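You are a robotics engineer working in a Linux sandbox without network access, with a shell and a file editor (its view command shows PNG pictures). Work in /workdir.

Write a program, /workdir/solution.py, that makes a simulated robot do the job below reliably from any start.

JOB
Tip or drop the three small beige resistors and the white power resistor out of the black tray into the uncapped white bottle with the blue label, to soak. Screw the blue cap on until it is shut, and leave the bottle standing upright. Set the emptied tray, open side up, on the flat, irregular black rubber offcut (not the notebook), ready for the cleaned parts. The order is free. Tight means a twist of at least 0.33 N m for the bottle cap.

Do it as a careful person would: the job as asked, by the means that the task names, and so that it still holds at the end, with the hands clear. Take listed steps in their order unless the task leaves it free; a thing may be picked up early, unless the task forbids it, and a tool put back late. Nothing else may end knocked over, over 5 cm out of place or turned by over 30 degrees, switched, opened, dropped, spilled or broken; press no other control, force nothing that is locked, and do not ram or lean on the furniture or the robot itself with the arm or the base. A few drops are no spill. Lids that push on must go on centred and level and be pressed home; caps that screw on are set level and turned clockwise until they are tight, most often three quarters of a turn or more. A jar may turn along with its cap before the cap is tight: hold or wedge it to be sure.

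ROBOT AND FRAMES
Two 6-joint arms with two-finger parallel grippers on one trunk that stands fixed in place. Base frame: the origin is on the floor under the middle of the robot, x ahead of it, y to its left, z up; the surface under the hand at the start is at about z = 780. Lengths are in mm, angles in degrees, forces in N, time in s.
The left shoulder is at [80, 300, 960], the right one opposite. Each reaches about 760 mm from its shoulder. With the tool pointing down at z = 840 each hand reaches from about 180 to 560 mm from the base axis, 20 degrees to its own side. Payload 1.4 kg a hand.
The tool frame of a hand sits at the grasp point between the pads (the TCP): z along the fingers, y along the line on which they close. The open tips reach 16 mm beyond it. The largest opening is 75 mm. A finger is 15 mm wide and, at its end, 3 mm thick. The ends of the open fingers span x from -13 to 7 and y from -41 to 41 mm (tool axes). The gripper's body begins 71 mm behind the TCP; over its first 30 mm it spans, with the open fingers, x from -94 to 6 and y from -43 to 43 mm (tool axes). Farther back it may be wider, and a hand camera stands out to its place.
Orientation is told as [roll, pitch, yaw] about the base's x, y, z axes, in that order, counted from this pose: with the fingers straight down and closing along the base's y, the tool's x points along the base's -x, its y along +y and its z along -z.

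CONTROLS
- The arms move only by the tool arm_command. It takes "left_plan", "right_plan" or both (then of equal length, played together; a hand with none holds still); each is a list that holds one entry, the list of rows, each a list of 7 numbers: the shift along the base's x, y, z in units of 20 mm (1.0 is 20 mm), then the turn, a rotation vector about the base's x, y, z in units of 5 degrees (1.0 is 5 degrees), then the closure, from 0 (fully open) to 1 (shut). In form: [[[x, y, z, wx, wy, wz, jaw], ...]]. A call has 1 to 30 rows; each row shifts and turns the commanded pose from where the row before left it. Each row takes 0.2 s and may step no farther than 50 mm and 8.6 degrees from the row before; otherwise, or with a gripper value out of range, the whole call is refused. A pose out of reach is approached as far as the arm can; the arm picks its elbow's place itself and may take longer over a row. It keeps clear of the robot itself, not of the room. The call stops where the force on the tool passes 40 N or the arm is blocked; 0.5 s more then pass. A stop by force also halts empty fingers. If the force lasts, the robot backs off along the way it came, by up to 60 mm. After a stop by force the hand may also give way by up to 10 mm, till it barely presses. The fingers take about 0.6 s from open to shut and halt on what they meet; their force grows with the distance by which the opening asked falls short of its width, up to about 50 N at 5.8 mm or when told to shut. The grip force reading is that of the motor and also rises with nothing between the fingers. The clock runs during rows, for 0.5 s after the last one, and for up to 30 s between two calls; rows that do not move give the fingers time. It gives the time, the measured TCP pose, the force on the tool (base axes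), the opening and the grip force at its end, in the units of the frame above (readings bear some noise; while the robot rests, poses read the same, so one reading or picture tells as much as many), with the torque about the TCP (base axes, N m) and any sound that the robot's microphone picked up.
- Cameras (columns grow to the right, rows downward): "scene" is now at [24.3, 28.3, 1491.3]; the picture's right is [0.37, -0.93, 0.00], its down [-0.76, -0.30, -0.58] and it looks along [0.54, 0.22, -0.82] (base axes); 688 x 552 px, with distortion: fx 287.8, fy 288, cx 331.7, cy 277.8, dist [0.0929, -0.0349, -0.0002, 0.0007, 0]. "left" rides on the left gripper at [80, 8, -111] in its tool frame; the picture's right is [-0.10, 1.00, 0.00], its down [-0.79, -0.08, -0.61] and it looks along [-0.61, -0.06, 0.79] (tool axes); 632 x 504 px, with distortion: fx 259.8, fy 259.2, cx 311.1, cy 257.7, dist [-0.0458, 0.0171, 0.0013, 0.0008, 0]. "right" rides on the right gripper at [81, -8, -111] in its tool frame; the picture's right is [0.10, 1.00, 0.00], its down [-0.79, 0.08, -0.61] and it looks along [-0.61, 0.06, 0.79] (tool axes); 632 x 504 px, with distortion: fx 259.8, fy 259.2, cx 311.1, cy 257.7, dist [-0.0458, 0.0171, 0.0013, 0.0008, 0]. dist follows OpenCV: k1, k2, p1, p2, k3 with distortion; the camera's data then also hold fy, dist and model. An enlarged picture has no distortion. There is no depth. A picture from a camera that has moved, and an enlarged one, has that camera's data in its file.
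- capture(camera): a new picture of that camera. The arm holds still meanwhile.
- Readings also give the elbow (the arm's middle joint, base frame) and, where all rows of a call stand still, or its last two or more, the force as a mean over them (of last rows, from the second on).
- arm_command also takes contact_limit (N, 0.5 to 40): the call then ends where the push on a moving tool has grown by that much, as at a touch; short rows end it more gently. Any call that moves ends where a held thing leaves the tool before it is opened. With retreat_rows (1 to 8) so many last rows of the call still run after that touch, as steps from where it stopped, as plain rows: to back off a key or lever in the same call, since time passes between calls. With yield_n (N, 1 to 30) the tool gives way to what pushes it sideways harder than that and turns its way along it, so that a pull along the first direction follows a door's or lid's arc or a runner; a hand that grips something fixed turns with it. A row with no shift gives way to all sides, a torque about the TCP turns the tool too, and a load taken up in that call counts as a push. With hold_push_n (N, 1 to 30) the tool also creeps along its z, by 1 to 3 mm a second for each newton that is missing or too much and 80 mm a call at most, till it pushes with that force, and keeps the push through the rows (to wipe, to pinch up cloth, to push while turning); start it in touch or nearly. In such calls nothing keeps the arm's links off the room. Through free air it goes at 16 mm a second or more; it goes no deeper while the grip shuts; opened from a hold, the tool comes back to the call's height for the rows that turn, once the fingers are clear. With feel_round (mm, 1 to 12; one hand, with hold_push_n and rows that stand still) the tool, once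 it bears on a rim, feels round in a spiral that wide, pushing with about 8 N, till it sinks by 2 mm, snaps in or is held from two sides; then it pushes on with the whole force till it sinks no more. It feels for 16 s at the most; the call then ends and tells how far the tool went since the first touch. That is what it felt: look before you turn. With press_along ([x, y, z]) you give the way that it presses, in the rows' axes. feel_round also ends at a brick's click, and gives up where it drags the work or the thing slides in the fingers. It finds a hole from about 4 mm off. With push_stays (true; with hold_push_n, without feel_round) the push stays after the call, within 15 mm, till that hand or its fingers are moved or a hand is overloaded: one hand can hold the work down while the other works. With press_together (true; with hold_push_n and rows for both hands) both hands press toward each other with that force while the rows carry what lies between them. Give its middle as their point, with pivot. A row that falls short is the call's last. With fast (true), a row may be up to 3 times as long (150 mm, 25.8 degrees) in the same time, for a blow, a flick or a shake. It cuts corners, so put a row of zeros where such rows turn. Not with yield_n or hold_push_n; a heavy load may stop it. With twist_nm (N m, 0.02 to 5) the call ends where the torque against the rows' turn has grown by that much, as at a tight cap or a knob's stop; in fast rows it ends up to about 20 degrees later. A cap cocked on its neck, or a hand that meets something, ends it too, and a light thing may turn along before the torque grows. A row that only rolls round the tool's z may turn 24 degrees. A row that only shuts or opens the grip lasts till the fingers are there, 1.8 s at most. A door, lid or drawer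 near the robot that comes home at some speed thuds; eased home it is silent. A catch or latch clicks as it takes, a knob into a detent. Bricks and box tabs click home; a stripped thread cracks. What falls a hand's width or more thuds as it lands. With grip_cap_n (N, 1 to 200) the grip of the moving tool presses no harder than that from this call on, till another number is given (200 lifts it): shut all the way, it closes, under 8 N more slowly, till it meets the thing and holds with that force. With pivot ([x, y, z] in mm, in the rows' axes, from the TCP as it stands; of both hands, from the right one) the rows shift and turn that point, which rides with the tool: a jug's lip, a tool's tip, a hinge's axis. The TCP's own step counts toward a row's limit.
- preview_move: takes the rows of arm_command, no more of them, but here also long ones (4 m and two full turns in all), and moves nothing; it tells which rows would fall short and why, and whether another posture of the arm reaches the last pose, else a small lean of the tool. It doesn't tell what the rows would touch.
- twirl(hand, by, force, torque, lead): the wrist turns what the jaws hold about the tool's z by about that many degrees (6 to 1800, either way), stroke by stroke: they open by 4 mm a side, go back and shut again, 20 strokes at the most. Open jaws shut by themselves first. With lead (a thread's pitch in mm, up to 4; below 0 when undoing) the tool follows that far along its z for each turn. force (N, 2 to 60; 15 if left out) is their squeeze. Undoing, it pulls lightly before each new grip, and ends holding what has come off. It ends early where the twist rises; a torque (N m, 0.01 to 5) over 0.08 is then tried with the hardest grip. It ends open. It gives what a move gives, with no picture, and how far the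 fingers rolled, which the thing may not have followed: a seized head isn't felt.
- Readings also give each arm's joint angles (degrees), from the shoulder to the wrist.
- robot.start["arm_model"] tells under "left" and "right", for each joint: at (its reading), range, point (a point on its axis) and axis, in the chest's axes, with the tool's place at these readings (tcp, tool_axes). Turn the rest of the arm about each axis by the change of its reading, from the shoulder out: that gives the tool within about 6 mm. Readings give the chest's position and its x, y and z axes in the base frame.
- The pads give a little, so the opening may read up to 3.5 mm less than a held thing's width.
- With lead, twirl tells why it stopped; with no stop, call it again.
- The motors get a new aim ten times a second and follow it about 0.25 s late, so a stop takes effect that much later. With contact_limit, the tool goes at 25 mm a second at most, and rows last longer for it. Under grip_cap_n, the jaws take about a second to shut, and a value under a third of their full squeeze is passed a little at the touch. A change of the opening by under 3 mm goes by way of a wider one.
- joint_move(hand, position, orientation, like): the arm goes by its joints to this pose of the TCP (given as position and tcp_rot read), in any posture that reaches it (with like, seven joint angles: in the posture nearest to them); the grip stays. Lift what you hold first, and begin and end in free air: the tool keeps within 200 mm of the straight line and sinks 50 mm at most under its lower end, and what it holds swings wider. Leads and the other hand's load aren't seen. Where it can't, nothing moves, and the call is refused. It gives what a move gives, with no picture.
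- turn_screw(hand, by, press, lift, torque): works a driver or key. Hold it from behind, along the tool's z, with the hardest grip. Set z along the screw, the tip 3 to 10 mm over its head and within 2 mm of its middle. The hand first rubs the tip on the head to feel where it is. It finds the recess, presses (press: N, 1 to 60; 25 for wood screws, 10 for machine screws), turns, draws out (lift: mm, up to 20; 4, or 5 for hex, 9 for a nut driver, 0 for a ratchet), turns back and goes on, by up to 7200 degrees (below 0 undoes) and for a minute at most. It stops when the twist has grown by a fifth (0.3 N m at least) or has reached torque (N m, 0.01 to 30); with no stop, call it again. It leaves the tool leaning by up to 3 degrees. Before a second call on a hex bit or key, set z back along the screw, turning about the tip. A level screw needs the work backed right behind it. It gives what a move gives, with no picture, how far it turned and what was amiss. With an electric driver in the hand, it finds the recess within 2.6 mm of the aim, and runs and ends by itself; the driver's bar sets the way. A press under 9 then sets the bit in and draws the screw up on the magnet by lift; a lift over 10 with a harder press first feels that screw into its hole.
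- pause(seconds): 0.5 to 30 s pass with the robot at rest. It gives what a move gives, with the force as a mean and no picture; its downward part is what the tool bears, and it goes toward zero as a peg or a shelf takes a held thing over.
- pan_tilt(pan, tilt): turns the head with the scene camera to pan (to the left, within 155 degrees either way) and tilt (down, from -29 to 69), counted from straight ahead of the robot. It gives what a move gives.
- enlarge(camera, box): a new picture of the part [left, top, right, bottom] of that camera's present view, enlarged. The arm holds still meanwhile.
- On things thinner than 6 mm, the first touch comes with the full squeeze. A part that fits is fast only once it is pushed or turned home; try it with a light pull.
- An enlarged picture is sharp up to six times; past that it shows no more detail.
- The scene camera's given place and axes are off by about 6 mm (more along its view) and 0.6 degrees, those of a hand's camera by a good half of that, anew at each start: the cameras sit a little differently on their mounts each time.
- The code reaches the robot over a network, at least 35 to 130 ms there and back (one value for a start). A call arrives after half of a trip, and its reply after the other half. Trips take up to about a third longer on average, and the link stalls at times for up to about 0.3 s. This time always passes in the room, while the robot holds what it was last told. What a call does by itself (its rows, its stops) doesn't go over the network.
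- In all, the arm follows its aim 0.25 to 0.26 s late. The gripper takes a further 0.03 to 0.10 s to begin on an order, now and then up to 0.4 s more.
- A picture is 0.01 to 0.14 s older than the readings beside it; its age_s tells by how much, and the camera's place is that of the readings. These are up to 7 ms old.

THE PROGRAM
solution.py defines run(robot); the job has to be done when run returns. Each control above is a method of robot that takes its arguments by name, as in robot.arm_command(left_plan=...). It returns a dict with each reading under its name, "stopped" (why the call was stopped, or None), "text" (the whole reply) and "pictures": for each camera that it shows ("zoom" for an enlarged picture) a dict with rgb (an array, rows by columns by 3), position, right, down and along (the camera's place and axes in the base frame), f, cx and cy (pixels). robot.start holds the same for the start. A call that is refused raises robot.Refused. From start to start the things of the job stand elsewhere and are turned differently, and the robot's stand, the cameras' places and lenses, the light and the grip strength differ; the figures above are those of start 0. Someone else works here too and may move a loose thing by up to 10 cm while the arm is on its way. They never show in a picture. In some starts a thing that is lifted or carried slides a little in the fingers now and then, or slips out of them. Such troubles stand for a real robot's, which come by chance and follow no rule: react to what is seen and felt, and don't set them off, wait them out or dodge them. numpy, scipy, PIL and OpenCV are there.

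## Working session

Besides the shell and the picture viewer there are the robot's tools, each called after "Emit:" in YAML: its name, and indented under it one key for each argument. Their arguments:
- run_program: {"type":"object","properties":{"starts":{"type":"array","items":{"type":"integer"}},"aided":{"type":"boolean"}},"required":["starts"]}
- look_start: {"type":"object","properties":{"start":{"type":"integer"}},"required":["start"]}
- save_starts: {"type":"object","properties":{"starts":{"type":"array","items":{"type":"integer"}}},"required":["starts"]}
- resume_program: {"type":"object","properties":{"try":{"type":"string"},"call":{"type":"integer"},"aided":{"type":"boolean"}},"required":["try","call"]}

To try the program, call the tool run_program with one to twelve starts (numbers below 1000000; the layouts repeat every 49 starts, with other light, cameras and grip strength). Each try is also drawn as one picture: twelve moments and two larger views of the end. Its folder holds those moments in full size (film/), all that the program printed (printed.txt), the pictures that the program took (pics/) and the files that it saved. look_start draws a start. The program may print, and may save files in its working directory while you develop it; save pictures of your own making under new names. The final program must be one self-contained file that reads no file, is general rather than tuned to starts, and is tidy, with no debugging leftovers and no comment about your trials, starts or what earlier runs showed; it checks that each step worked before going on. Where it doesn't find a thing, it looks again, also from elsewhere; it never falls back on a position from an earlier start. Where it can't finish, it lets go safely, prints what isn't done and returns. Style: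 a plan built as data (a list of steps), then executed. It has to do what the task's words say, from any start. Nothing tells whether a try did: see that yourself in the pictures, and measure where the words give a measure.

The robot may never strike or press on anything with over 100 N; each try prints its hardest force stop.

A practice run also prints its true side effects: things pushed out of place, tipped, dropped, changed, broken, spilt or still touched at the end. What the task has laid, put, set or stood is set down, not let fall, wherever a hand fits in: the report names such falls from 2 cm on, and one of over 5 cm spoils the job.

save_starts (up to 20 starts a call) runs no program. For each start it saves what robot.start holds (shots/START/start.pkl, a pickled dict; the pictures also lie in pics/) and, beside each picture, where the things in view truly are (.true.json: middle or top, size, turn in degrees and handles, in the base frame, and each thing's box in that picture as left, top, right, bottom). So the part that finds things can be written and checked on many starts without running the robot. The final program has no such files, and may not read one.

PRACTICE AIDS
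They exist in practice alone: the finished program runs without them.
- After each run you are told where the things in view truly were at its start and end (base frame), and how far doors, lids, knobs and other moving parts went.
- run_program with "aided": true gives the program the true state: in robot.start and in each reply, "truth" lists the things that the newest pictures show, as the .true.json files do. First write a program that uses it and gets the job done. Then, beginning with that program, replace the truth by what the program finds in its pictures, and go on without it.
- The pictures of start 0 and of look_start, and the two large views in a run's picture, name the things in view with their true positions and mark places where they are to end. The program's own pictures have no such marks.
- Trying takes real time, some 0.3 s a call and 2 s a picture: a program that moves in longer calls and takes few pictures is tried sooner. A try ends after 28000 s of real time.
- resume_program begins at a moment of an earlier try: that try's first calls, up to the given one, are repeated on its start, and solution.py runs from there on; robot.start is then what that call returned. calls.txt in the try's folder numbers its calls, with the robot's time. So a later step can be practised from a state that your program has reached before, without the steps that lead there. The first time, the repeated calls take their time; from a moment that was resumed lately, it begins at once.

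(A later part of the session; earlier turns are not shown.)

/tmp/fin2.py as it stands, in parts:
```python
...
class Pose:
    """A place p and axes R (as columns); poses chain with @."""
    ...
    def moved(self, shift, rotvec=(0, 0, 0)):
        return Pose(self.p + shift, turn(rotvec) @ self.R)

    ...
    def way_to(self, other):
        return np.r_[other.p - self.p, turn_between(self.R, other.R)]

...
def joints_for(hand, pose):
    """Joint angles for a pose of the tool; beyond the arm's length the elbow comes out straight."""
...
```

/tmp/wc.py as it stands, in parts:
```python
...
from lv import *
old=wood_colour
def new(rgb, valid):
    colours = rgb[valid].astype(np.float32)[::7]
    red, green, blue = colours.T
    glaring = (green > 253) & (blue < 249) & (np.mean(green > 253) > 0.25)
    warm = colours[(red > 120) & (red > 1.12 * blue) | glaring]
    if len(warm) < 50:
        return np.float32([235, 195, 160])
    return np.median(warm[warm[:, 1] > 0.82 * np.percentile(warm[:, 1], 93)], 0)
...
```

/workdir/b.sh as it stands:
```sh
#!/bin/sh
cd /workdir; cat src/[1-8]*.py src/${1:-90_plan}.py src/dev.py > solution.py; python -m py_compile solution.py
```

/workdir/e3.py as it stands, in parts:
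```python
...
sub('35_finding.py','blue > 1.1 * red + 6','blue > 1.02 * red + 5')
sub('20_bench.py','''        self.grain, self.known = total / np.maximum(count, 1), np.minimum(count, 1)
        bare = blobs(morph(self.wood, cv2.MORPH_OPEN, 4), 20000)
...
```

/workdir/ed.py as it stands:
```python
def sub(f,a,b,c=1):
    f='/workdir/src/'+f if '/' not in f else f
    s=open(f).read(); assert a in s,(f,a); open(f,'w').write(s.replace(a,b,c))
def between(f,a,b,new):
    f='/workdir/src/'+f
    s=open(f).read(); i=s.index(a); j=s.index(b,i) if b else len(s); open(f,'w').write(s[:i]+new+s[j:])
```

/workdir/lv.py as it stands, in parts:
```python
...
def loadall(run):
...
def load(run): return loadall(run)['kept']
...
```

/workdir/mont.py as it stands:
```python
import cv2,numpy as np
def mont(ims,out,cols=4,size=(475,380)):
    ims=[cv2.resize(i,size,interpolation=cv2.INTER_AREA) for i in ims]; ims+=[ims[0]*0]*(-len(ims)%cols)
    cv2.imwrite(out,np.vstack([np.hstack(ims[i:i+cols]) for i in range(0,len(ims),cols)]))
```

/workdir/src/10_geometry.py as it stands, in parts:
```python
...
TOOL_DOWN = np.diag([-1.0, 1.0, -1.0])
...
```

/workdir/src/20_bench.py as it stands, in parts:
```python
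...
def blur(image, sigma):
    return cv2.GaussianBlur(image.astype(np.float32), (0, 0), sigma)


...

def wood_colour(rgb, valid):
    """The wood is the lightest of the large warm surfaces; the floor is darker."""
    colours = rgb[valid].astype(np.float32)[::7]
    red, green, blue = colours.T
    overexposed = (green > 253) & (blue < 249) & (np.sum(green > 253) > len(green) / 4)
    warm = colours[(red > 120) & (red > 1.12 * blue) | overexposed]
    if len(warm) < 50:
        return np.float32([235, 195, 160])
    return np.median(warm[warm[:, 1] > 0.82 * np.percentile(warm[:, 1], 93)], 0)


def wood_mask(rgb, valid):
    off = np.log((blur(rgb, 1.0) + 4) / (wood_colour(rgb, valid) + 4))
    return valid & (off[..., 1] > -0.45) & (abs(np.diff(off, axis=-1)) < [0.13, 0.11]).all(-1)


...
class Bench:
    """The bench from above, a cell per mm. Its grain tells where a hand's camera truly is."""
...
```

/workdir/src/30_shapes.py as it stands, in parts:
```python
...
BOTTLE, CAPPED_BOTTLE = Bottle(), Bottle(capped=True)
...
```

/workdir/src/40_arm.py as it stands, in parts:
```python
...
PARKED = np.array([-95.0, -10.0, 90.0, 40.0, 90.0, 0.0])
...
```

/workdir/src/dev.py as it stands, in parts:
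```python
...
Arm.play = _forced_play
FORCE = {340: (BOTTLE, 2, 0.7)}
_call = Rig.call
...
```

```bash
cd /workdir && grep -h "anchor\|>>" runs/045*/say.txt | cut -c1-170; awk -F'[][]' '$2>=343 && $2<=356' runs/039_start513/say.txt | cut -c1-120 | grep -v match; python - <<'EOF'
from lv import *
L=loadall('39.513')['log']
for i in range(349,354):
    n,k,r=L[i]; print(i+1,n,len(k.get('left_plan',[[]])[0]),r['left_position'],r['left_tcp_rot'],r['left_contact_force'],r['left_gripper_width'],r['left_joint angles'])
K=load('45.537'); g=[k for k in K if k['name']=='ground']; v=g[-2]['view']; print(len(g),wood_colour(v.rgb,v.covered==0))
B=Bench([v]); M=Bench([k['view'] for k in K if k['name']=='map'])
f=lambda a:np.ascontiguousarray(a[800:250:-1,1200:450:-1]); c=lambda m:np.dstack([f(m).astype(np.uint8)*255]*3)
mont([f(B.rgb)[...,::-1].copy(),c(B.wood),c(M.top)],'/tmp/a.png',3,(400,293))
EOF
```

```text
[94]   >> arm_command forced drop []
[98]    anchor right [ 1.  -1.4  1.  -1.2  1.7  0.3]
[124]   >> arm_command stopped in row 5 (right hand): the held thing left the tool; the commanded pose is now the measured one ['stopped in row 5 (right hand): the held t
[128]    anchor right [ 0.8 -2.1  0.9 -0.7  1.4 -0.4]
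[345]    fix left [ 0.2 -0.2 -1.2  0.   0.1 -0.1]
[346]    in hand 60.8 [45.4 -0.3 90.9] [ 1.6  0.1 -0.2 -0.   1.1  0. ] 0.88
[346]    settle [ 1.  -0.7  2.6 -0.6 -1.2  0.4]
[347]    settle [ 0.6 -0.   3.3 -0.4 -0.7  0.2]
[348]    settle [ 0.4  0.4  1.3 -0.3 -0.4 -0. ]
[348]    TRUTH [('alcohol', [433.0, -52.0, 863.0], 16.0, 0), ('bottle ', [433.0, -53.0, 934.0], -106.0, 0)]
[349]    go [ 0.4 -0.3 -3.9  0.1 -0.1 -0. ]
[349]    settle [ 0.4 -0.3 -3.9  0.1 -0.1 -0. ]
[350]    settle [-0.3  0.3 -2.7  0.3  0.1  0. ]
[351]    settle [0.5 0.3 0.3 0.3 0.2 0. ]
[352]    go [ 0.6 -0.4 -2.8  0.2  0.2 -0. ]
[353]   >> arm_command None ["left hand out of reach, approached as far as the arm can: row 1 (row 1: the arm can't take
[354]    TRUTH [('alcohol', [434.0, -53.0, 852.0], 16.0, 0), ('bottle ', [434.0, -53.0, 924.0], -106.0, 0), ('empty a', 
[354]    route left 0 -39.35 [43.6  0.  85.  60.  90.   0. ]
350 arm_command 1 [432.4, -42.4, 881.1] [-0.1, -28.5, -31.8] [4.7, -5.4, -1.3] 60.8 [43.5, 38.5, 0.0, 77.4, 36.1, 95.5, 10.3]
351 arm_command 1 [431.6, -42.4, 878.1] [-0.1, -28.6, -31.8] [4.4, -4.2, -1.8] 60.8 [43.6, 38.5, 0.0, 78.1, 35.3, 95.5, 10.4]
352 arm_command 4 [431.5, -41.7, 876.7] [0.0, -28.5, -31.8] [-3.4, 3.1, -1.3] 60.8 [43.6, 38.6, 0.0, 78.3, 35.2, 95.5, 10.3]
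353 arm_command 1 [431.5, -41.0, 876.3] [0.0, -28.3, -31.8] [1.0, 0.5, -0.2] 74.8 [43.5, 38.6, 0.0, 78.3, 35.3, 95.5, 10.3]
354 arm_command 8 [450.1, -57.7, 982.3] [-1.1, -32.9, -31.2] [2.2, -2.5, 0.5] 74.8 [43.4, 39.7, 0.0, 53.8, 54.1, 95.5, 10.3]
20 [255. 255. 223.]
```

View /tmp/a.png

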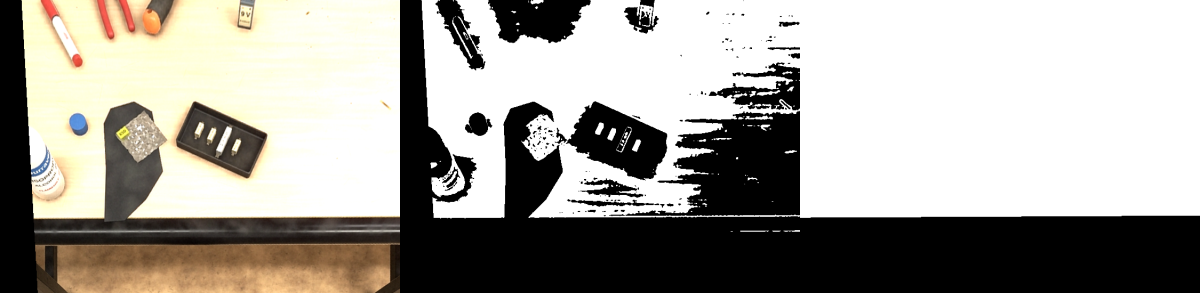

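```bash
cd /workdir && python - <<'EOF'
from lv import *
def rd(r,h): return Pose(np.array(r[h+'_position']),Rotation.from_euler('xyz',r[h+'_tcp_rot'],degrees=True).as_matrix()@TOOL_DOWN)
L=loadall('39.513')['log']; h='left'
aim=rd(L[0][2],h)
for i,(n,k,r) in enumerate(L):
    if h+'_plan' in k:
        for row in k[h+'_plan'][0]: aim=aim.moved(20*np.array(row[:3]),5*np.array(row[3:6]))
        q=joints_for(h,rd(r,h))
        if abs(q-PARKED).max()<9 and L[i+1][0]=='capture' or 331<i<356: print(i+1,len(k[h+'_plan'][0]),rd(r,h).way_to(aim).round(1),r['left_gripper_width'])
print([l for l in L[352][2]['text'].split('\n') if 'reach' in l])
EOF
```

```text
333 11 [-1.1  0.1 -6.8  0.4  0.1  0. ] 75.2
334 1 [-0.6 -0.3 -3.9  0.2  0.2 -0.1] 75.2
335 1 [ 0.6 -1.9 -0.1  0.   0.  -0.1] 75.2
336 1 [ 0.6 -2.   0.9  0.1 -0.  -0.5] 75.2
337 1 [ 0.5 -2.1  0.8  0.   0.  -0.2] 60.8
339 5 [ 7.7 -9.4 18.2 -2.4 -2.7 -0.3] 60.8
340 1 [ 10.7 -10.5  24.   -3.   -3.5  -0.2] 60.8
341 1 [11.3 -9.8 23.1 -2.7 -3.6  0.1] 60.8
343 7 [ 7.4 -9.6 11.6 -1.4 -2.1  0.1] 60.8
347 1 [ 8.  -9.3 22.1 -2.7 -3.2  0.2] 60.8
348 1 [ 8.4 -8.8 23.4 -2.8 -3.3  0.1] 60.8
349 4 [ 8.7 -9.8 20.  -2.8 -3.3  0.1] 60.8
350 1 [ 8.3 -9.3 17.8 -2.7 -3.3  0.1] 60.8
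351 1 [ 8.7 -9.  18.4 -2.7 -3.2  0.1] 60.8
352 4 [ 10.3 -11.1  10.6  -2.2  -2.6   0.1] 60.8
353 1 [ 10.3 -11.8  11.   -2.3  -2.8   0.1] 74.8
354 8 [-1.1 -2.  -1.6 -2.1 -2.5  0.1] 74.8
355 30 [ 0.8  1.3  1.4  3.9 -1.7 -0.2] 74.8
356 6 [-2.1  2.2  2.5  4.4 -0.1  0.2] 74.8
453 7 [-0.9 -1.2  7.2  4.9 -0.1  0.2] 75.2
["left hand out of reach, approached as far as the arm can: row 1 (row 1: the arm can't take that pose from this posture; short by 0.0 mm and 4.0 degrees)"]
```

```bash
cd /workdir && python - <<'EOF'
from ed import *
sub('20_bench.py','''    off = np.log((blur(rgb, 1.0) + 4) / (wood_colour(rgb, valid) + 4))
    return valid & (off[..., 1] > -0.45) & (abs(np.diff(off, axis=-1)) < [0.13, 0.11]).all(-1)
''','''    wood = wood_colour(rgb, valid)
    off = np.log((blur(rgb, 1.0) + 4) / (wood + 4))
    leeway = [0.2, 0.18] if wood[1] > GLARE else [0.13, 0.11]
    return valid & (off[..., 1] > -0.45) & (abs(np.diff(off, axis=-1)) < leeway).all(-1)
''')
sub('20_bench.py','''(green > 253) & (blue < 249) & (np.sum(green > 253) > len(green) / 4)''','''(green > GLARE) & (blue < GLARE) & (np.sum(green > GLARE) > len(green) / 4)''')
sub('20_bench.py','def wood_colour(','GLARE = 252  # from here on a colour channel is clipped\n\n\ndef wood_colour(')
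sub('dev.py','FORCE = {340: (BOTTLE, 2, 0.7)}','')
EOF
grep -n -B6 "^GLARE" src/20_bench.py; sed -i 's/^old=wood_colour/new_=wood_colour/; s/^def new(rgb/def old(rgb/; s/ | glaring\]/]/; s/^n=bad=0/n=bad=0; new=new_/' /tmp/wc.py; python /tmp/wc.py | head -20 | cut -c1-150; ./b.sh
```

```text
101-    def pixels_per_mm(self, point):
102-        return self.focal[0] / max(self.pose.local(point)[2], 20.0)
103-
104-
105-# ---------------------------------------------------------------- the bench as a map
106-
107:GLARE = 252  # from here on a colour channel is clipped
832 0
1 [([233.0, 209.0, 179.0], [233.0, 209.0, 179.0]), ([239.0, 209.0, 167.0], [239.0, 209.0, 167.0])]
1.35 [([255.0, 252.0, 205.0], [255.0, 255.0, 216.0]), ([255.0, 255.0, 213.0], [255.0, 255.0, 224.0])]
1.45 [([255.0, 243.0, 207.0], [255.0, 255.0, 217.0]), ([255.0, 255.0, 218.0], [255.0, 255.0, 236.0])]
1.55 [([255.0, 238.0, 182.0], [255.0, 255.0, 218.0]), ([255.0, 254.0, 199.0], [255.0, 255.0, 237.0])]
1.6 [([255.0, 240.0, 179.0], [255.0, 255.0, 216.0]), ([255.0, 208.0, 148.0], [255.0, 255.0, 238.0])]
1.65 [([255.0, 242.0, 179.0], [255.0, 255.0, 201.0]), ([255.0, 209.0, 150.0], [255.0, 255.0, 217.0])]
```

Emit:
run_program:
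  starts: [537,42]
  aided: true

```text
start 537: the program ran to its end; ended at 790 s after 586 calls; force stops 0; side effects: none; picture: runs/046_start537/film.png
truly, at the start (base frame, mm): small resistor middle [557.0, -14.0, 788.0], turned 155.0 degrees; alcohol bottle middle [526.0, 291.0, 852.0], turned -31.0 degrees; small resistor middle [546.0, -37.0, 788.0], turned 155.0 degrees; small resistor middle [525.0, -82.0, 788.0], turned 155.0 degrees; power resistor middle [536.0, -60.0, 789.0], turned 155.0 degrees; screw tray middle [538.0, -55.0, 788.0], turned 155.0 degrees; antistatic rubber offcut middle [505.0, 109.0, 781.0], turned -90.0 degrees; bottle cap middle [570.0, 210.0, 787.0], turned -90.0 degrees; empty antistatic bag middle [550.0, 95.0, 784.0], turned -52.0 degrees; marker pen middle [745.0, 241.0, 789.0], turned 28.0 degrees; nine volt battery middle [760.0, -99.0, 804.0], turned -102.0 degrees
truly, at the end (base frame, mm): alcohol bottle middle [503.0, 284.0, 852.0], turned -31.0 degrees; screw tray middle [493.0, 119.0, 793.0], turned 90.0 degrees; antistatic rubber offcut middle [505.0, 109.0, 781.0], turned -90.0 degrees
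Done. Both hands felt a twist of at least 0.46 N m on the cap.

start 42: the program ran to its end; ended at 704 s after 506 calls; force stops 0; side effects: none; picture: runs/046_start42/film.png
truly, at the start (base frame, mm): small resistor middle [458.0, -224.0, 788.0], turned -41.0 degrees; alcohol bottle middle [496.0, 124.0, 852.0], turned 76.0 degrees; small resistor middle [475.0, -205.0, 788.0], turned -41.0 degrees; small resistor middle [508.0, -167.0, 788.0], turned -41.0 degrees; power resistor middle [491.0, -186.0, 789.0], turned -41.0 degrees; screw tray middle [488.0, -190.0, 788.0], turned -41.0 degrees; antistatic rubber offcut middle [505.0, -13.0, 781.0], turned -90.0 degrees; bottle cap middle [570.0, 160.0, 787.0], turned -90.0 degrees; empty antistatic bag middle [550.0, -27.0, 784.0], turned -52.0 degrees; nine volt battery middle [760.0, -221.0, 804.0], turned -102.0 degrees; marker pen middle [745.0, 119.0, 789.0], turned 28.0 degrees; notebook middle [820.0, 309.0, 786.0], turned -77.0 degrees
truly, at the end (base frame, mm): alcohol bottle middle [473.0, 116.0, 852.0], turned 76.0 degrees; screw tray middle [495.0, -2.0, 794.0], turned -91.0 degrees; antistatic rubber offcut middle [505.0, -13.0, 781.0], turned -90.0 degrees
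Trying to drop the resistors into the bottle: the small resistor is no longer seen where it was.
Done. Both hands felt a twist of at least 0.46 N m on the cap.
```

```bash
cd /workdir && cp /tmp/dev_clean.py src/dev.py; python strip.py solution.py && python lint.py solution.py; md5sum solution.py; diff old/solution_final3.py solution.py | grep -c '^[<>]'; grep -nE "note\(|keep\(|truth|#DEV|open\(" solution.py | head; cp solution.py old/solution_final4.py; rm -rf old/src_final4; cp -r src old/src_final4
```

```text
2165 lines; longest 120 ; over 120: 0
unused def run 2142
unused local edges eye 629
undefined set()
e4b420d276d7d55ec197cd8704deb777  solution.py
34
```

Emit:
run_program:
  starts: [687,691,695,699,703,707,711,715,719,723,727,731]

```text
start 687: the program ran to its end; ended at 720 s after 543 calls; force stops 0; side effects: none; picture: runs/047_start687/film.png
truly, at the start (base frame, mm): small resistor middle [423.0, -436.0, 788.0], turned 70.0 degrees; alcohol bottle middle [584.0, 4.0, 852.0], turned -153.0 degrees; small resistor middle [400.0, -428.0, 788.0], turned 70.0 degrees; small resistor middle [353.0, -410.0, 788.0], turned 70.0 degrees; power resistor middle [376.0, -419.0, 789.0], turned 70.0 degrees; screw tray middle [381.0, -421.0, 788.0], turned 70.0 degrees; antistatic rubber offcut middle [420.0, -223.0, 781.0], turned -135.0 degrees; blackened fuse middle [191.0, -757.0, 783.0], turned -35.0 degrees; glass fuse middle [127.0, -834.0, 783.0], turned -65.0 degrees; circuit board middle [233.0, -856.0, 787.0], turned -141.0 degrees; lithium cell middle [418.0, -783.0, 794.0], turned -131.0 degrees; cell tray middle [410.0, -792.0, 788.0], turned -131.0 degrees; nine volt battery middle [453.0, -551.0, 804.0],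 turned -147.0 degrees; lithium cell middle [435.0, -764.0, 794.0], turned -131.0 degrees; solder spool middle [237.0, -1026.0, 795.0], turned -115.0 degrees; circuit board middle [57.0, -1047.0, 789.0], turned -141.0 degrees
truly, at the end (base frame, mm): alcohol bottle middle [567.0, -11.0, 852.0], turned -153.0 degrees; screw tray middle [419.0, -210.0, 794.0], turned 45.0 degrees; antistatic rubber offcut middle [420.0, -223.0, 781.0], turned -135.0 degrees
truly, parts that move: spray button slides from 0 (shut) to 6 (open) mm: -0 at the start, -0 to -0 on the way, -0 at the end
Done. Both hands felt a twist of at least 0.49 N m on the cap.

start 691: the program ran to its end; ended at 666 s after 519 calls; force stops 0; side effects: none; picture: runs/047_start691/film.png
truly, at the start (base frame, mm): small resistor middle [547.0, -151.0, 788.0], turned 114.0 degrees; alcohol bottle middle [470.0, 182.0, 852.0], turned 115.0 degrees; small resistor middle [524.0, -162.0, 788.0], turned 114.0 degrees; small resistor middle [479.0, -182.0, 788.0], turned 114.0 degrees; power resistor middle [501.0, -172.0, 789.0], turned 114.0 degrees; screw tray middle [506.0, -170.0, 788.0], turned 114.0 degrees; antistatic rubber offcut middle [462.0, -12.0, 781.0], turned -90.0 degrees; bottle cap middle [570.0, 210.0, 787.0], turned -90.0 degrees; empty antistatic bag middle [507.0, -26.0, 784.0], turned -52.0 degrees; nine volt battery middle [717.0, -220.0, 804.0], turned -102.0 degrees; marker pen middle [702.0, 120.0, 789.0], turned 28.0 degrees; notebook middle [777.0, 310.0, 786.0], turned -77.0 degrees; cross screwdriver middle [787.0, -90.0, 795.0], turned -28.0 degrees
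truly, at the end (base frame, mm): alcohol bottle middle [469.0, 185.0, 852.0], turned 115.0 degrees; screw tray middle [455.0, 0.0, 794.0], turned 88.0 degrees; antistatic rubber offcut middle [462.0, -12.0, 781.0], turned -90.0 degrees
Trying to drop the resistors into the bottle: the small resistor is no longer seen where it was.
Trying to drop the resistors into the bottle: the fingers did not get down beside the small resistor.
Done. Both hands felt a twist of at least 0.51 N m on the cap.

start 695: the program ran to its end; ended at 633 s after 483 calls; force stops 0; side effects: none; picture: runs/047_start695/film.png
truly, at the start (base frame, mm): small resistor middle [490.0, -312.0, 788.0], turned -157.0 degrees; alcohol bottle middle [410.0, 141.0, 852.0], turned 34.0 degrees; small resistor middle [500.0, -335.0, 788.0], turned -157.0 degrees; small resistor middle [520.0, -381.0, 788.0], turned -157.0 degrees; power resistor middle [510.0, -358.0, 789.0], turned -157.0 degrees; screw tray middle [508.0, -353.0, 788.0], turned -157.0 degrees; antistatic rubber offcut middle [455.0, -111.0, 781.0], turned -90.0 degrees; bottle cap middle [520.0, 160.0, 787.0], turned -90.0 degrees; black test probe middle [530.0, -794.0, 790.0], turned -87.0 degrees; red test probe middle [530.0, -821.0, 790.0], turned -87.0 degrees; notebook middle [770.0, 211.0, 786.0], turned -77.0 degrees; marker pen middle [695.0, 21.0, 789.0], turned 28.0 degrees; empty antistatic bag middle [500.0, -125.0, 784.0], turned -52.0 degrees
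truly, at the end (base frame, mm): alcohol bottle middle [410.0, 146.0, 852.0], turned 26.0 degrees; screw tray middle [445.0, -95.0, 793.0], turned -89.0 degrees; antistatic rubber offcut middle [455.0, -111.0, 781.0], turned -90.0 degrees
Done. Both hands felt a twist of at least 0.45 N m on the cap.

start 699: the program ran to its end; ended at 644 s after 479 calls; force stops 0; side effects: none; picture: runs/047_start699/film.png
truly, at the start (base frame, mm): small resistor middle [536.0, -94.0, 788.0], turned 121.0 degrees; alcohol bottle middle [428.0, 276.0, 852.0], turned 171.0 degrees; small resistor middle [514.0, -107.0, 788.0], turned 121.0 degrees; small resistor middle [471.0, -132.0, 788.0], turned 121.0 degrees; power resistor middle [493.0, -120.0, 789.0], turned 121.0 degrees; screw tray middle [497.0, -117.0, 788.0], turned 121.0 degrees; antistatic rubber offcut middle [405.0, 48.0, 781.0], turned -90.0 degrees; bottle cap middle [470.0, 210.0, 787.0], turned -90.0 degrees; nine volt battery middle [660.0, -160.0, 804.0], turned -102.0 degrees; empty antistatic bag middle [450.0, 34.0, 784.0], turned -52.0 degrees; glass fuse middle [630.0, -550.0, 783.0], turned -20.0 degrees; marker pen middle [645.0, 180.0, 789.0], turned 28.0 degrees; lithium cell middle [797.0, -283.0, 794.0], turned -86.0 degrees; lithium cell middle [799.0, -308.0, 794.0], turned -86.0 degrees; cell tray middle [800.0, -320.0, 788.0], turned -86.0 degrees; cross screwdriver middle [730.0, -30.0, 795.0], turned -28.0 degrees
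truly, at the end (base frame, mm): alcohol bottle middle [393.0, 292.0, 852.0], turned 170.0 degrees; screw tray middle [396.0, 58.0, 794.0], turned 89.0 degrees; antistatic rubber offcut middle [405.0, 48.0, 781.0], turned -90.0 degrees
truly, parts that move: spray button slides from 0 (shut) to 6 (open) mm: -0 at the start, -0 to -0 on the way, -0 at the end
Done. Both hands felt a twist of at least 0.45 N m on the cap.

start 703: the program ran to its end; ended at 661 s after 510 calls; force stops 0; side effects: none; picture: runs/047_start703/film.png
truly, at the start (base frame, mm): small resistor middle [544.0, -246.0, 788.0], turned 77.0 degrees; alcohol bottle middle [453.0, 166.0, 852.0], turned 78.0 degrees; small resistor middle [519.0, -241.0, 788.0], turned 77.0 degrees; small resistor middle [471.0, -229.0, 788.0], turned 77.0 degrees; power resistor middle [495.0, -235.0, 789.0], turned 77.0 degrees; screw tray middle [500.0, -236.0, 788.0], turned 77.0 degrees; antistatic rubber offcut middle [463.0, -12.0, 781.0], turned -90.0 degrees; bottle cap middle [570.0, 210.0, 787.0], turned -90.0 degrees; empty antistatic bag middle [508.0, -26.0, 784.0], turned -52.0 degrees; nine volt battery middle [718.0, -220.0, 804.0], turned -102.0 degrees; marker pen middle [703.0, 120.0, 789.0], turned 28.0 degrees; notebook middle [778.0, 310.0, 786.0], turned -77.0 degrees; glass fuse middle [730.0, -550.0, 783.0], turned -20.0 degrees; cross screwdriver middle [788.0, -90.0, 795.0], turned -28.0 degrees
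truly, at the end (base frame, mm): alcohol bottle middle [454.0, 168.0, 852.0], turned 76.0 degrees; screw tray middle [455.0, -2.0, 794.0], turned 89.0 degrees; antistatic rubber offcut middle [463.0, -12.0, 781.0], turned -90.0 degrees
Done. Both hands felt a twist of at least 0.49 N m on the cap.

start 707: the program ran to its end; ended at 614 s after 461 calls; force stops 0; side effects: none; picture: runs/047_start707/film.png
truly, at the start (base frame, mm): small resistor middle [538.0, -200.0, 788.0], turned -178.0 degrees; alcohol bottle middle [408.0, 233.0, 852.0], turned -84.0 degrees; small resistor middle [539.0, -225.0, 788.0], turned -178.0 degrees; small resistor middle [541.0, -275.0, 788.0], turned -178.0 degrees; power resistor middle [540.0, -250.0, 789.0], turned -178.0 degrees; screw tray middle [540.0, -245.0, 788.0], turned -178.0 degrees; antistatic rubber offcut middle [455.0, 20.0, 781.0], turned -90.0 degrees; bottle cap middle [520.0, 210.0, 787.0], turned -90.0 degrees; empty antistatic bag middle [500.0, 6.0, 784.0], turned -52.0 degrees; nine volt battery middle [710.0, -188.0, 804.0], turned -102.0 degrees; marker pen middle [695.0, 152.0, 789.0], turned 28.0 degrees; circuit board middle [770.0, -490.0, 787.0], turned -96.0 degrees
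truly, at the end (base frame, mm): alcohol bottle middle [414.0, 235.0, 852.0], turned -97.0 degrees; screw tray middle [444.0, 30.0, 794.0], turned -90.0 degrees; antistatic rubber offcut middle [455.0, 20.0, 781.0], turned -90.0 degrees
truly, parts that move: spray button slides from 0 (shut) to 6 (open) mm: -0 at the start, -0 to -0 on the way, -0 at the end
Done. Both hands felt a twist of at least 0.44 N m on the cap.

start 711: the program ran to its end; ended at 656 s after 499 calls; force stops 0; side effects: none; picture: runs/047_start711/film.png
truly, at the start (base frame, mm): small resistor middle [553.0, -178.0, 788.0], turned 112.0 degrees; alcohol bottle middle [381.0, 161.0, 852.0], turned -130.0 degrees; small resistor middle [530.0, -188.0, 788.0], turned 112.0 degrees; small resistor middle [483.0, -206.0, 788.0], turned 112.0 degrees; power resistor middle [506.0, -197.0, 789.0], turned 112.0 degrees; screw tray middle [511.0, -195.0, 788.0], turned 112.0 degrees; antistatic rubber offcut middle [405.0, 44.0, 781.0], turned -90.0 degrees; bottle cap middle [470.0, 210.0, 787.0], turned -90.0 degrees; marker pen middle [645.0, 176.0, 789.0], turned 28.0 degrees; empty antistatic bag middle [450.0, 30.0, 784.0], turned -52.0 degrees; nine volt battery middle [660.0, -164.0, 804.0], turned -102.0 degrees; notebook middle [720.0, 366.0, 786.0], turned -77.0 degrees; glass fuse middle [630.0, -550.0, 783.0], turned -20.0 degrees; pliers middle [723.0, 84.0, 788.0], turned 18.0 degrees; lithium cell middle [797.0, -283.0, 794.0], turned -86.0 degrees; lithium cell middle [799.0, -308.0, 794.0], turned -86.0 degrees
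truly, at the end (base frame, mm): alcohol bottle middle [384.0, 164.0, 852.0], turned -132.0 degrees; screw tray middle [396.0, 57.0, 793.0], turned 90.0 degrees; antistatic rubber offcut middle [405.0, 44.0, 781.0], turned -90.0 degrees
Trying to drop the resistors into the bottle: the small resistor is no longer seen where it was.
Done. Both hands felt a twist of at least 0.47 N m on the cap.

start 715: the program ran to its end; ended at 698 s after 552 calls; force stops 0; side effects: none; picture: runs/047_start715/film.png
truly, at the start (base frame, mm): small resistor middle [482.0, -139.0, 788.0], turned -167.0 degrees; alcohol bottle middle [536.0, 261.0, 852.0], turned 5.0 degrees; small resistor middle [487.0, -164.0, 788.0], turned -167.0 degrees; small resistor middle [499.0, -212.0, 788.0], turned -167.0 degrees; power resistor middle [493.0, -188.0, 789.0], turned -167.0 degrees; screw tray middle [492.0, -183.0, 788.0], turned -167.0 degrees; antistatic rubber offcut middle [505.0, -10.0, 781.0], turned -90.0 degrees; bottle cap middle [570.0, 160.0, 787.0], turned -90.0 degrees; empty antistatic bag middle [550.0, -24.0, 784.0], turned -52.0 degrees; nine volt battery middle [760.0, -218.0, 804.0], turned -102.0 degrees; marker pen middle [745.0, 122.0, 789.0], turned 28.0 degrees; notebook middle [820.0, 312.0, 786.0], turned -77.0 degrees
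truly, at the end (base frame, mm): alcohol bottle middle [513.0, 248.0, 852.0], turned 0.0 degrees; screw tray middle [498.0, 4.0, 793.0], turned -89.0 degrees; antistatic rubber offcut middle [505.0, -10.0, 781.0], turned -90.0 degrees
truly, parts that move: spray button slides from 0 (shut) to 6 (open) mm: -0 at the start, -0 to -0 on the way, -0 at the end
Done. Both hands felt a twist of at least 0.49 N m on the cap.

start 719: the program ran to its end; ended at 706 s after 538 calls; force stops 0; side effects: none; picture: runs/047_start719/film.png
truly, at the start (base frame, mm): small resistor middle [420.0, 32.0, 788.0], turned 150.0 degrees; alcohol bottle middle [481.0, 389.0, 852.0], turned -48.0 degrees; small resistor middle [407.0, 10.0, 788.0], turned 150.0 degrees; small resistor middle [382.0, -33.0, 788.0], turned 150.0 degrees; power resistor middle [394.0, -11.0, 789.0], turned 150.0 degrees; screw tray middle [397.0, -7.0, 788.0], turned 150.0 degrees; antistatic rubber offcut middle [455.0, 160.0, 781.0], turned -90.0 degrees; bottle cap middle [520.0, 260.0, 787.0], turned -90.0 degrees; empty antistatic bag middle [500.0, 146.0, 784.0], turned -52.0 degrees; blackened fuse middle [670.0, -400.0, 783.0], turned 10.0 degrees; marker pen middle [695.0, 292.0, 789.0], turned 28.0 degrees; pliers middle [773.0, 200.0, 788.0], turned 18.0 degrees; circuit board middle [770.0, -440.0, 787.0], turned -96.0 degrees; nine volt battery middle [710.0, -48.0, 804.0], turned -102.0 degrees; black test probe middle [530.0, -694.0, 790.0], turned -87.0 degrees; notebook middle [770.0, 482.0, 786.0], turned -77.0 degrees
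truly, at the end (base frame, mm): alcohol bottle middle [471.0, 368.0, 852.0], turned -51.0 degrees; screw tray middle [447.0, 171.0, 794.0], turned 90.0 degrees; antistatic rubber offcut middle [455.0, 160.0, 781.0], turned -90.0 degrees
truly, parts that move: spray button slides from 0 (shut) to 6 (open) mm: -0 at the start, -0 to -0 on the way, -0 at the end
Done. Both hands felt a twist of at least 0.55 N m on the cap.

start 723: the program ran to its end; ended at 575 s after 447 calls; force stops 0; side effects: none; picture: runs/047_start723/film.png
truly, at the start (base frame, mm): small resistor middle [480.0, -123.0, 788.0], turned 153.0 degrees; alcohol bottle middle [382.0, 211.0, 852.0], turned 95.0 degrees; small resistor middle [469.0, -145.0, 788.0], turned 153.0 degrees; small resistor middle [446.0, -190.0, 788.0], turned 153.0 degrees; power resistor middle [458.0, -167.0, 789.0], turned 153.0 degrees; screw tray middle [460.0, -163.0, 788.0], turned 153.0 degrees; antistatic rubber offcut middle [405.0, 14.0, 781.0], turned -90.0 degrees; bottle cap middle [470.0, 160.0, 787.0], turned -90.0 degrees; nine volt battery middle [660.0, -194.0, 804.0], turned -102.0 degrees; blackened fuse middle [620.0, -500.0, 783.0], turned 10.0 degrees; marker pen middle [645.0, 146.0, 789.0], turned 28.0 degrees; empty antistatic bag middle [450.0, 0.0, 784.0], turned -52.0 degrees; notebook middle [720.0, 336.0, 786.0], turned -77.0 degrees; glass fuse middle [630.0, -600.0, 783.0], turned -20.0 degrees; circuit board middle [720.0, -540.0, 787.0], turned -96.0 degrees; lithium cell middle [797.0, -333.0, 794.0], turned -86.0 degrees
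truly, at the end (base frame, mm): alcohol bottle middle [380.0, 214.0, 852.0], turned 94.0 degrees; screw tray middle [395.0, 26.0, 793.0], turned 91.0 degrees; antistatic rubber offcut middle [405.0, 14.0, 781.0], turned -90.0 degrees
truly, parts that move: spray button slides from 0 (shut) to 6 (open) mm: -0 at the start, -0 to -0 on the way, -0 at the end
Done. Both hands felt a twist of at least 0.50 N m on the cap.

start 727: the program ran to its end; ended at 654 s after 505 calls; force stops 0; side effects: none; picture: runs/047_start727/film.png
truly, at the start (base frame, mm): small resistor middle [443.0, -181.0, 788.0], turned -3.0 degrees; alcohol bottle middle [451.0, 262.0, 852.0], turned -105.0 degrees; small resistor middle [444.0, -156.0, 788.0], turned -3.0 degrees; small resistor middle [447.0, -106.0, 788.0], turned -3.0 degrees; power resistor middle [445.0, -131.0, 789.0], turned -3.0 degrees; screw tray middle [445.0, -136.0, 788.0], turned -3.0 degrees; antistatic rubber offcut middle [455.0, 33.0, 781.0], turned -90.0 degrees; bottle cap middle [520.0, 210.0, 787.0], turned -90.0 degrees; blackened fuse middle [670.0, -450.0, 783.0], turned 10.0 degrees; nine volt battery middle [710.0, -175.0, 804.0], turned -102.0 degrees; empty antistatic bag middle [500.0, 19.0, 784.0], turned -52.0 degrees; glass fuse middle [680.0, -550.0, 783.0], turned -20.0 degrees; marker pen middle [695.0, 165.0, 789.0], turned 28.0 degrees; circuit board middle [770.0, -490.0, 787.0], turned -96.0 degrees
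truly, at the end (base frame, mm): alcohol bottle middle [416.0, 262.0, 852.0], turned -105.0 degrees; screw tray middle [446.0, 44.0, 794.0], turned -90.0 degrees; antistatic rubber offcut middle [455.0, 33.0, 781.0], turned -90.0 degrees
truly, parts that move: spray button slides from 0 (shut) to 6 (open) mm: -0 at the start, -0 to -0 on the way, -0 at the end
Done. Both hands felt a twist of at least 0.48 N m on the cap.

start 731: the program ran to its end; ended at 728 s after 538 calls; force stops 0; side effects: none; picture: runs/047_start731/film.png
truly, at the start (base frame, mm): small resistor middle [506.0, -178.0, 788.0], turned -151.0 degrees; alcohol bottle middle [531.0, 275.0, 852.0], turned 5.0 degrees; small resistor middle [518.0, -200.0, 788.0], turned -151.0 degrees; small resistor middle [543.0, -243.0, 788.0], turned -151.0 degrees; power resistor middle [530.0, -221.0, 789.0], turned -151.0 degrees; screw tray middle [528.0, -217.0, 788.0], turned -151.0 degrees; antistatic rubber offcut middle [555.0, -24.0, 781.0], turned -90.0 degrees; bottle cap middle [620.0, 110.0, 787.0], turned -90.0 degrees; empty antistatic bag middle [600.0, -38.0, 784.0], turned -52.0 degrees; nine volt battery middle [810.0, -232.0, 804.0], turned -102.0 degrees
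truly, at the end (base frame, mm): alcohol bottle middle [517.0, 253.0, 852.0], turned 0.0 degrees; screw tray middle [548.0, -10.0, 793.0], turned -89.0 degrees; antistatic rubber offcut middle [555.0, -24.0, 781.0], turned -90.0 degrees
Trying to drop the resistors into the bottle: the small resistor is no longer seen where it was.
Done. Both hands felt a twist of at least 0.51 N m on the cap.
```

```bash
cd /workdir && md5sum solution.py old/solution_final4.py && wc -l solution.py && ls -d */047* 047* 2>/dev/null; cat pm.py; cat mont.py
```

```text
e4b420d276d7d55ec197cd8704deb777  solution.py
e4b420d276d7d55ec197cd8704deb777  old/solution_final4.py
2165 solution.py
runs/047_start687
runs/047_start691
runs/047_start695
runs/047_start699
runs/047_start703
runs/047_start707
runs/047_start711
runs/047_start715
runs/047_start719
runs/047_start723
runs/047_start727
runs/047_start731
import sys,cv2,numpy as np,glob
out,cols,run=sys.argv[1],int(sys.argv[2]),sys.argv[3]
ims=[]
for n in sys.argv[4:]:
    f=glob.glob(f'runs/{run}/pics/{int(n):03d}_*.png')[0]
    im=cv2.resize(cv2.imread(f),(475,380)); cv2.putText(im,f.split('/')[-1],(5,15),0,.5,(0,255,0),1); ims.append(im)
ims+=[ims[0]*0]*(-len(ims)%cols)
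cv2.imwrite(out,np.vstack([np.hstack(ims[i:i+cols]) for i in range(0,len(ims),cols)]))
import cv2,numpy as np
def mont(ims,out,cols=4,size=(475,380)):
    ims=[cv2.resize(i,size,interpolation=cv2.INTER_AREA) for i in ims]; ims+=[ims[0]*0]*(-len(ims)%cols)
    cv2.imwrite(out,np.vstack([np.hstack(ims[i:i+cols]) for i in range(0,len(ims),cols)]))
```

```bash
cd /workdir && ls runs/047_start687 runs/047_start687/film; ls runs/047_start687/pics | grep png | tail -8; cat runs/047_start687/printed.txt | tail -30
```

```text
runs/047_start687:
calls.txt
film
film.png
pics
printed.txt
solution.py

runs/047_start687/film:
00_0s.png
01_68s.png
02_119s.png
03_176s.png
04_273s.png
05_352s.png
06_431s.png
07_489s.png
08_616s.png
09_654s.png
10_668s.png
11_720s.png
554_zoom.png
559_left.png
560_zoom.png
569_zoom.png
572_left.png
573_zoom.png
584_scene.png
585_zoom.png
Done. Both hands felt a twist of at least 0.49 N m on the cap.
```

```bash
cd /workdir && python -c "
import glob,cv2
from mont import mont
ims=[];ims2=[]
for d in sorted(glob.glob('runs/047_*')):
    f=sorted(glob.glob(d+'/film/*.png'))[-1]
    im=cv2.imread(f); print(im.shape); cv2.putText(im,d[-3:],(5,30),0,1,(0,255,0),2); ims.append(im)
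    f=sorted(glob.glob(d+'/pics/*_scene.png'),key=lambda s:int(s.split('/')[-1].split('_')[0]))[-1]
    im=cv2.imread(f); cv2.putText(im,d[-3:],(5,30),0,1,(0,255,0),2); ims2.append(im)
mont(ims,'end47.png',4,(480,380)); mont(ims2,'end47s.png',3,(640,512))
"
```

```text
(400, 640, 3)
(400, 640, 3)
(400, 640, 3)
(400, 640, 3)
(400, 640, 3)
(400, 640, 3)
(400, 640, 3)
(400, 640, 3)
(400, 640, 3)
(400, 640, 3)
(400, 640, 3)
(400, 640, 3)
```

View /workdir/runs/047_start687/film.png

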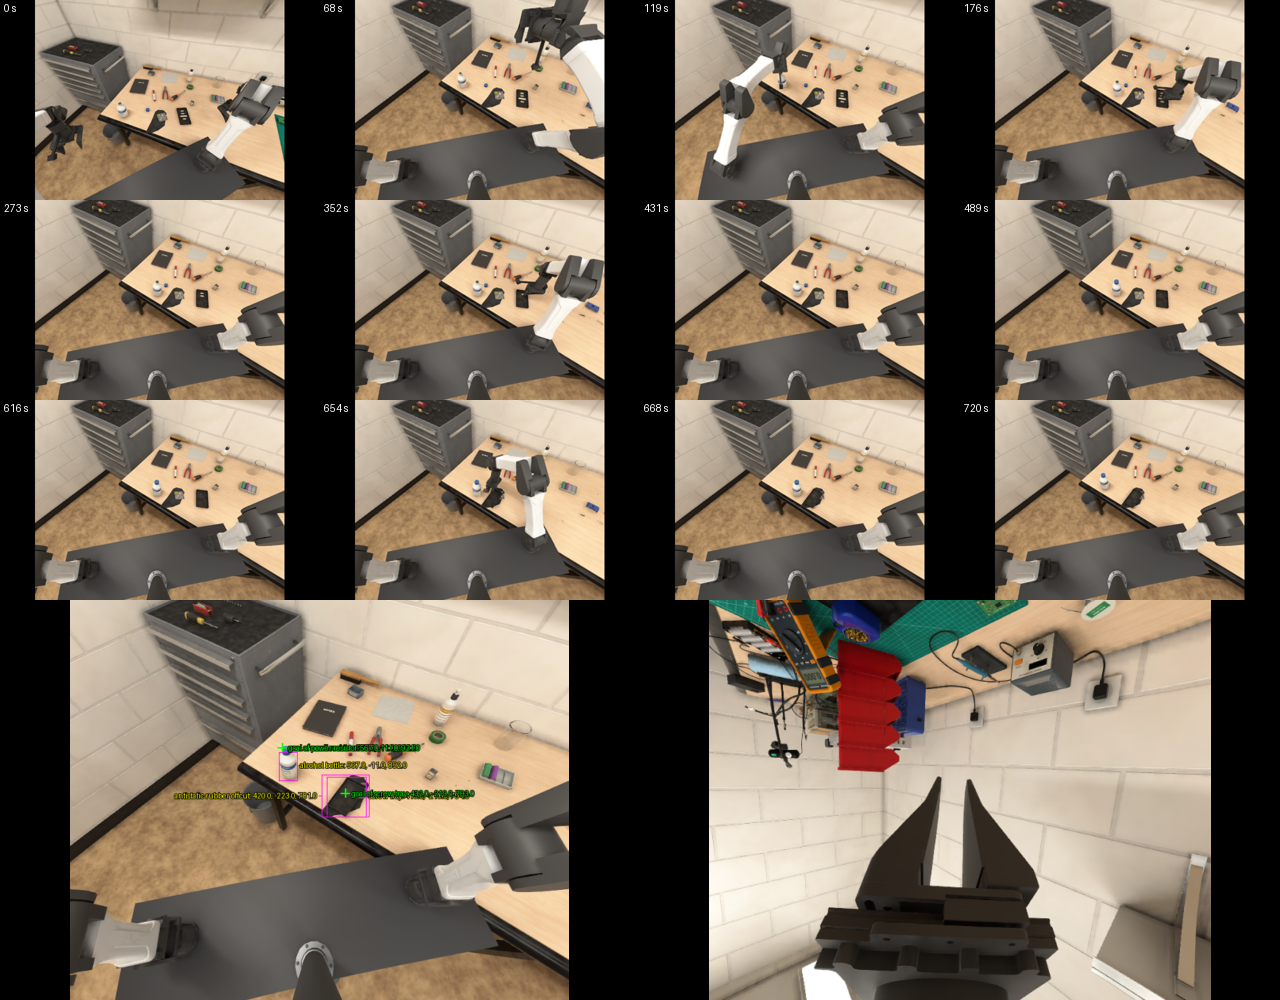

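```bash
cd /workdir && python -c "
import glob,cv2
from mont import mont
A=[];B=[]
key=lambda s:int(s.split('/')[-1].split('_')[0])
for d in sorted(glob.glob('runs/047_*')):
    fs=sorted(glob.glob(d+'/pics/*.png'),key=key)
    print(d[-3:],[f.split('/')[-1] for f in fs[-9:]])
    zs=[f for f in fs if 'zoom' in f]
    for L,f in ((A,zs[-1]),(B,zs[-2])):
        im=cv2.resize(cv2.imread(f),(480,380),interpolation=cv2.INTER_AREA); cv2.putText(im,d[-3:],(5,30),0,1,(0,255,0),2); L.append(im)
mont(A,'end47a.png',4,(480,380)); mont(B,'end47b.png',4,(480,380))
"
```

```text
687 ['553_left.png', '554_zoom.png', '559_left.png', '560_zoom.png', '569_zoom.png', '572_left.png', '573_zoom.png', '584_scene.png', '585_zoom.png']
691 ['540_zoom.png', '543_right.png', '544_zoom.png', '553_scene.png', '554_zoom.png', '555_scene.png', '556_zoom.png', '557_scene.png', '558_zoom.png']
695 ['505_right.png', '506_zoom.png', '515_scene.png', '516_zoom.png', '517_zoom.png', '518_scene.png', '519_zoom.png', '520_scene.png', '521_zoom.png']
699 ['502_right.png', '503_zoom.png', '512_scene.png', '513_zoom.png', '514_zoom.png', '515_scene.png', '516_zoom.png', '517_scene.png', '518_zoom.png']
703 ['530_zoom.png', '534_right.png', '535_zoom.png', '544_scene.png', '545_zoom.png', '546_scene.png', '547_zoom.png', '548_scene.png', '549_zoom.png']
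707 ['485_right.png', '486_zoom.png', '494_scene.png', '495_zoom.png', '496_zoom.png', '497_scene.png', '498_zoom.png', '499_scene.png', '500_zoom.png']
711 ['522_right.png', '523_zoom.png', '531_scene.png', '532_zoom.png', '533_zoom.png', '534_scene.png', '535_zoom.png', '536_scene.png', '537_zoom.png']
715 ['564_left.png', '565_zoom.png', '569_left.png', '570_zoom.png', '579_zoom.png', '582_left.png', '583_zoom.png', '591_scene.png', '592_zoom.png']
719 ['552_left.png', '553_zoom.png', '557_left.png', '558_zoom.png', '565_zoom.png', '568_left.png', '569_zoom.png', '579_scene.png', '580_zoom.png']
723 ['467_right.png', '468_zoom.png', '477_scene.png', '478_zoom.png', '479_zoom.png', '480_scene.png', '481_zoom.png', '482_scene.png', '483_zoom.png']
727 ['530_right.png', '531_zoom.png', '539_scene.png', '540_zoom.png', '541_zoom.png', '542_scene.png', '543_zoom.png', '544_scene.png', '545_zoom.png']
731 ['552_left.png', '553_zoom.png', '556_left.png', '557_zoom.png', '566_zoom.png', '569_left.png', '570_zoom.png', '579_scene.png', '580_zoom.png']
```

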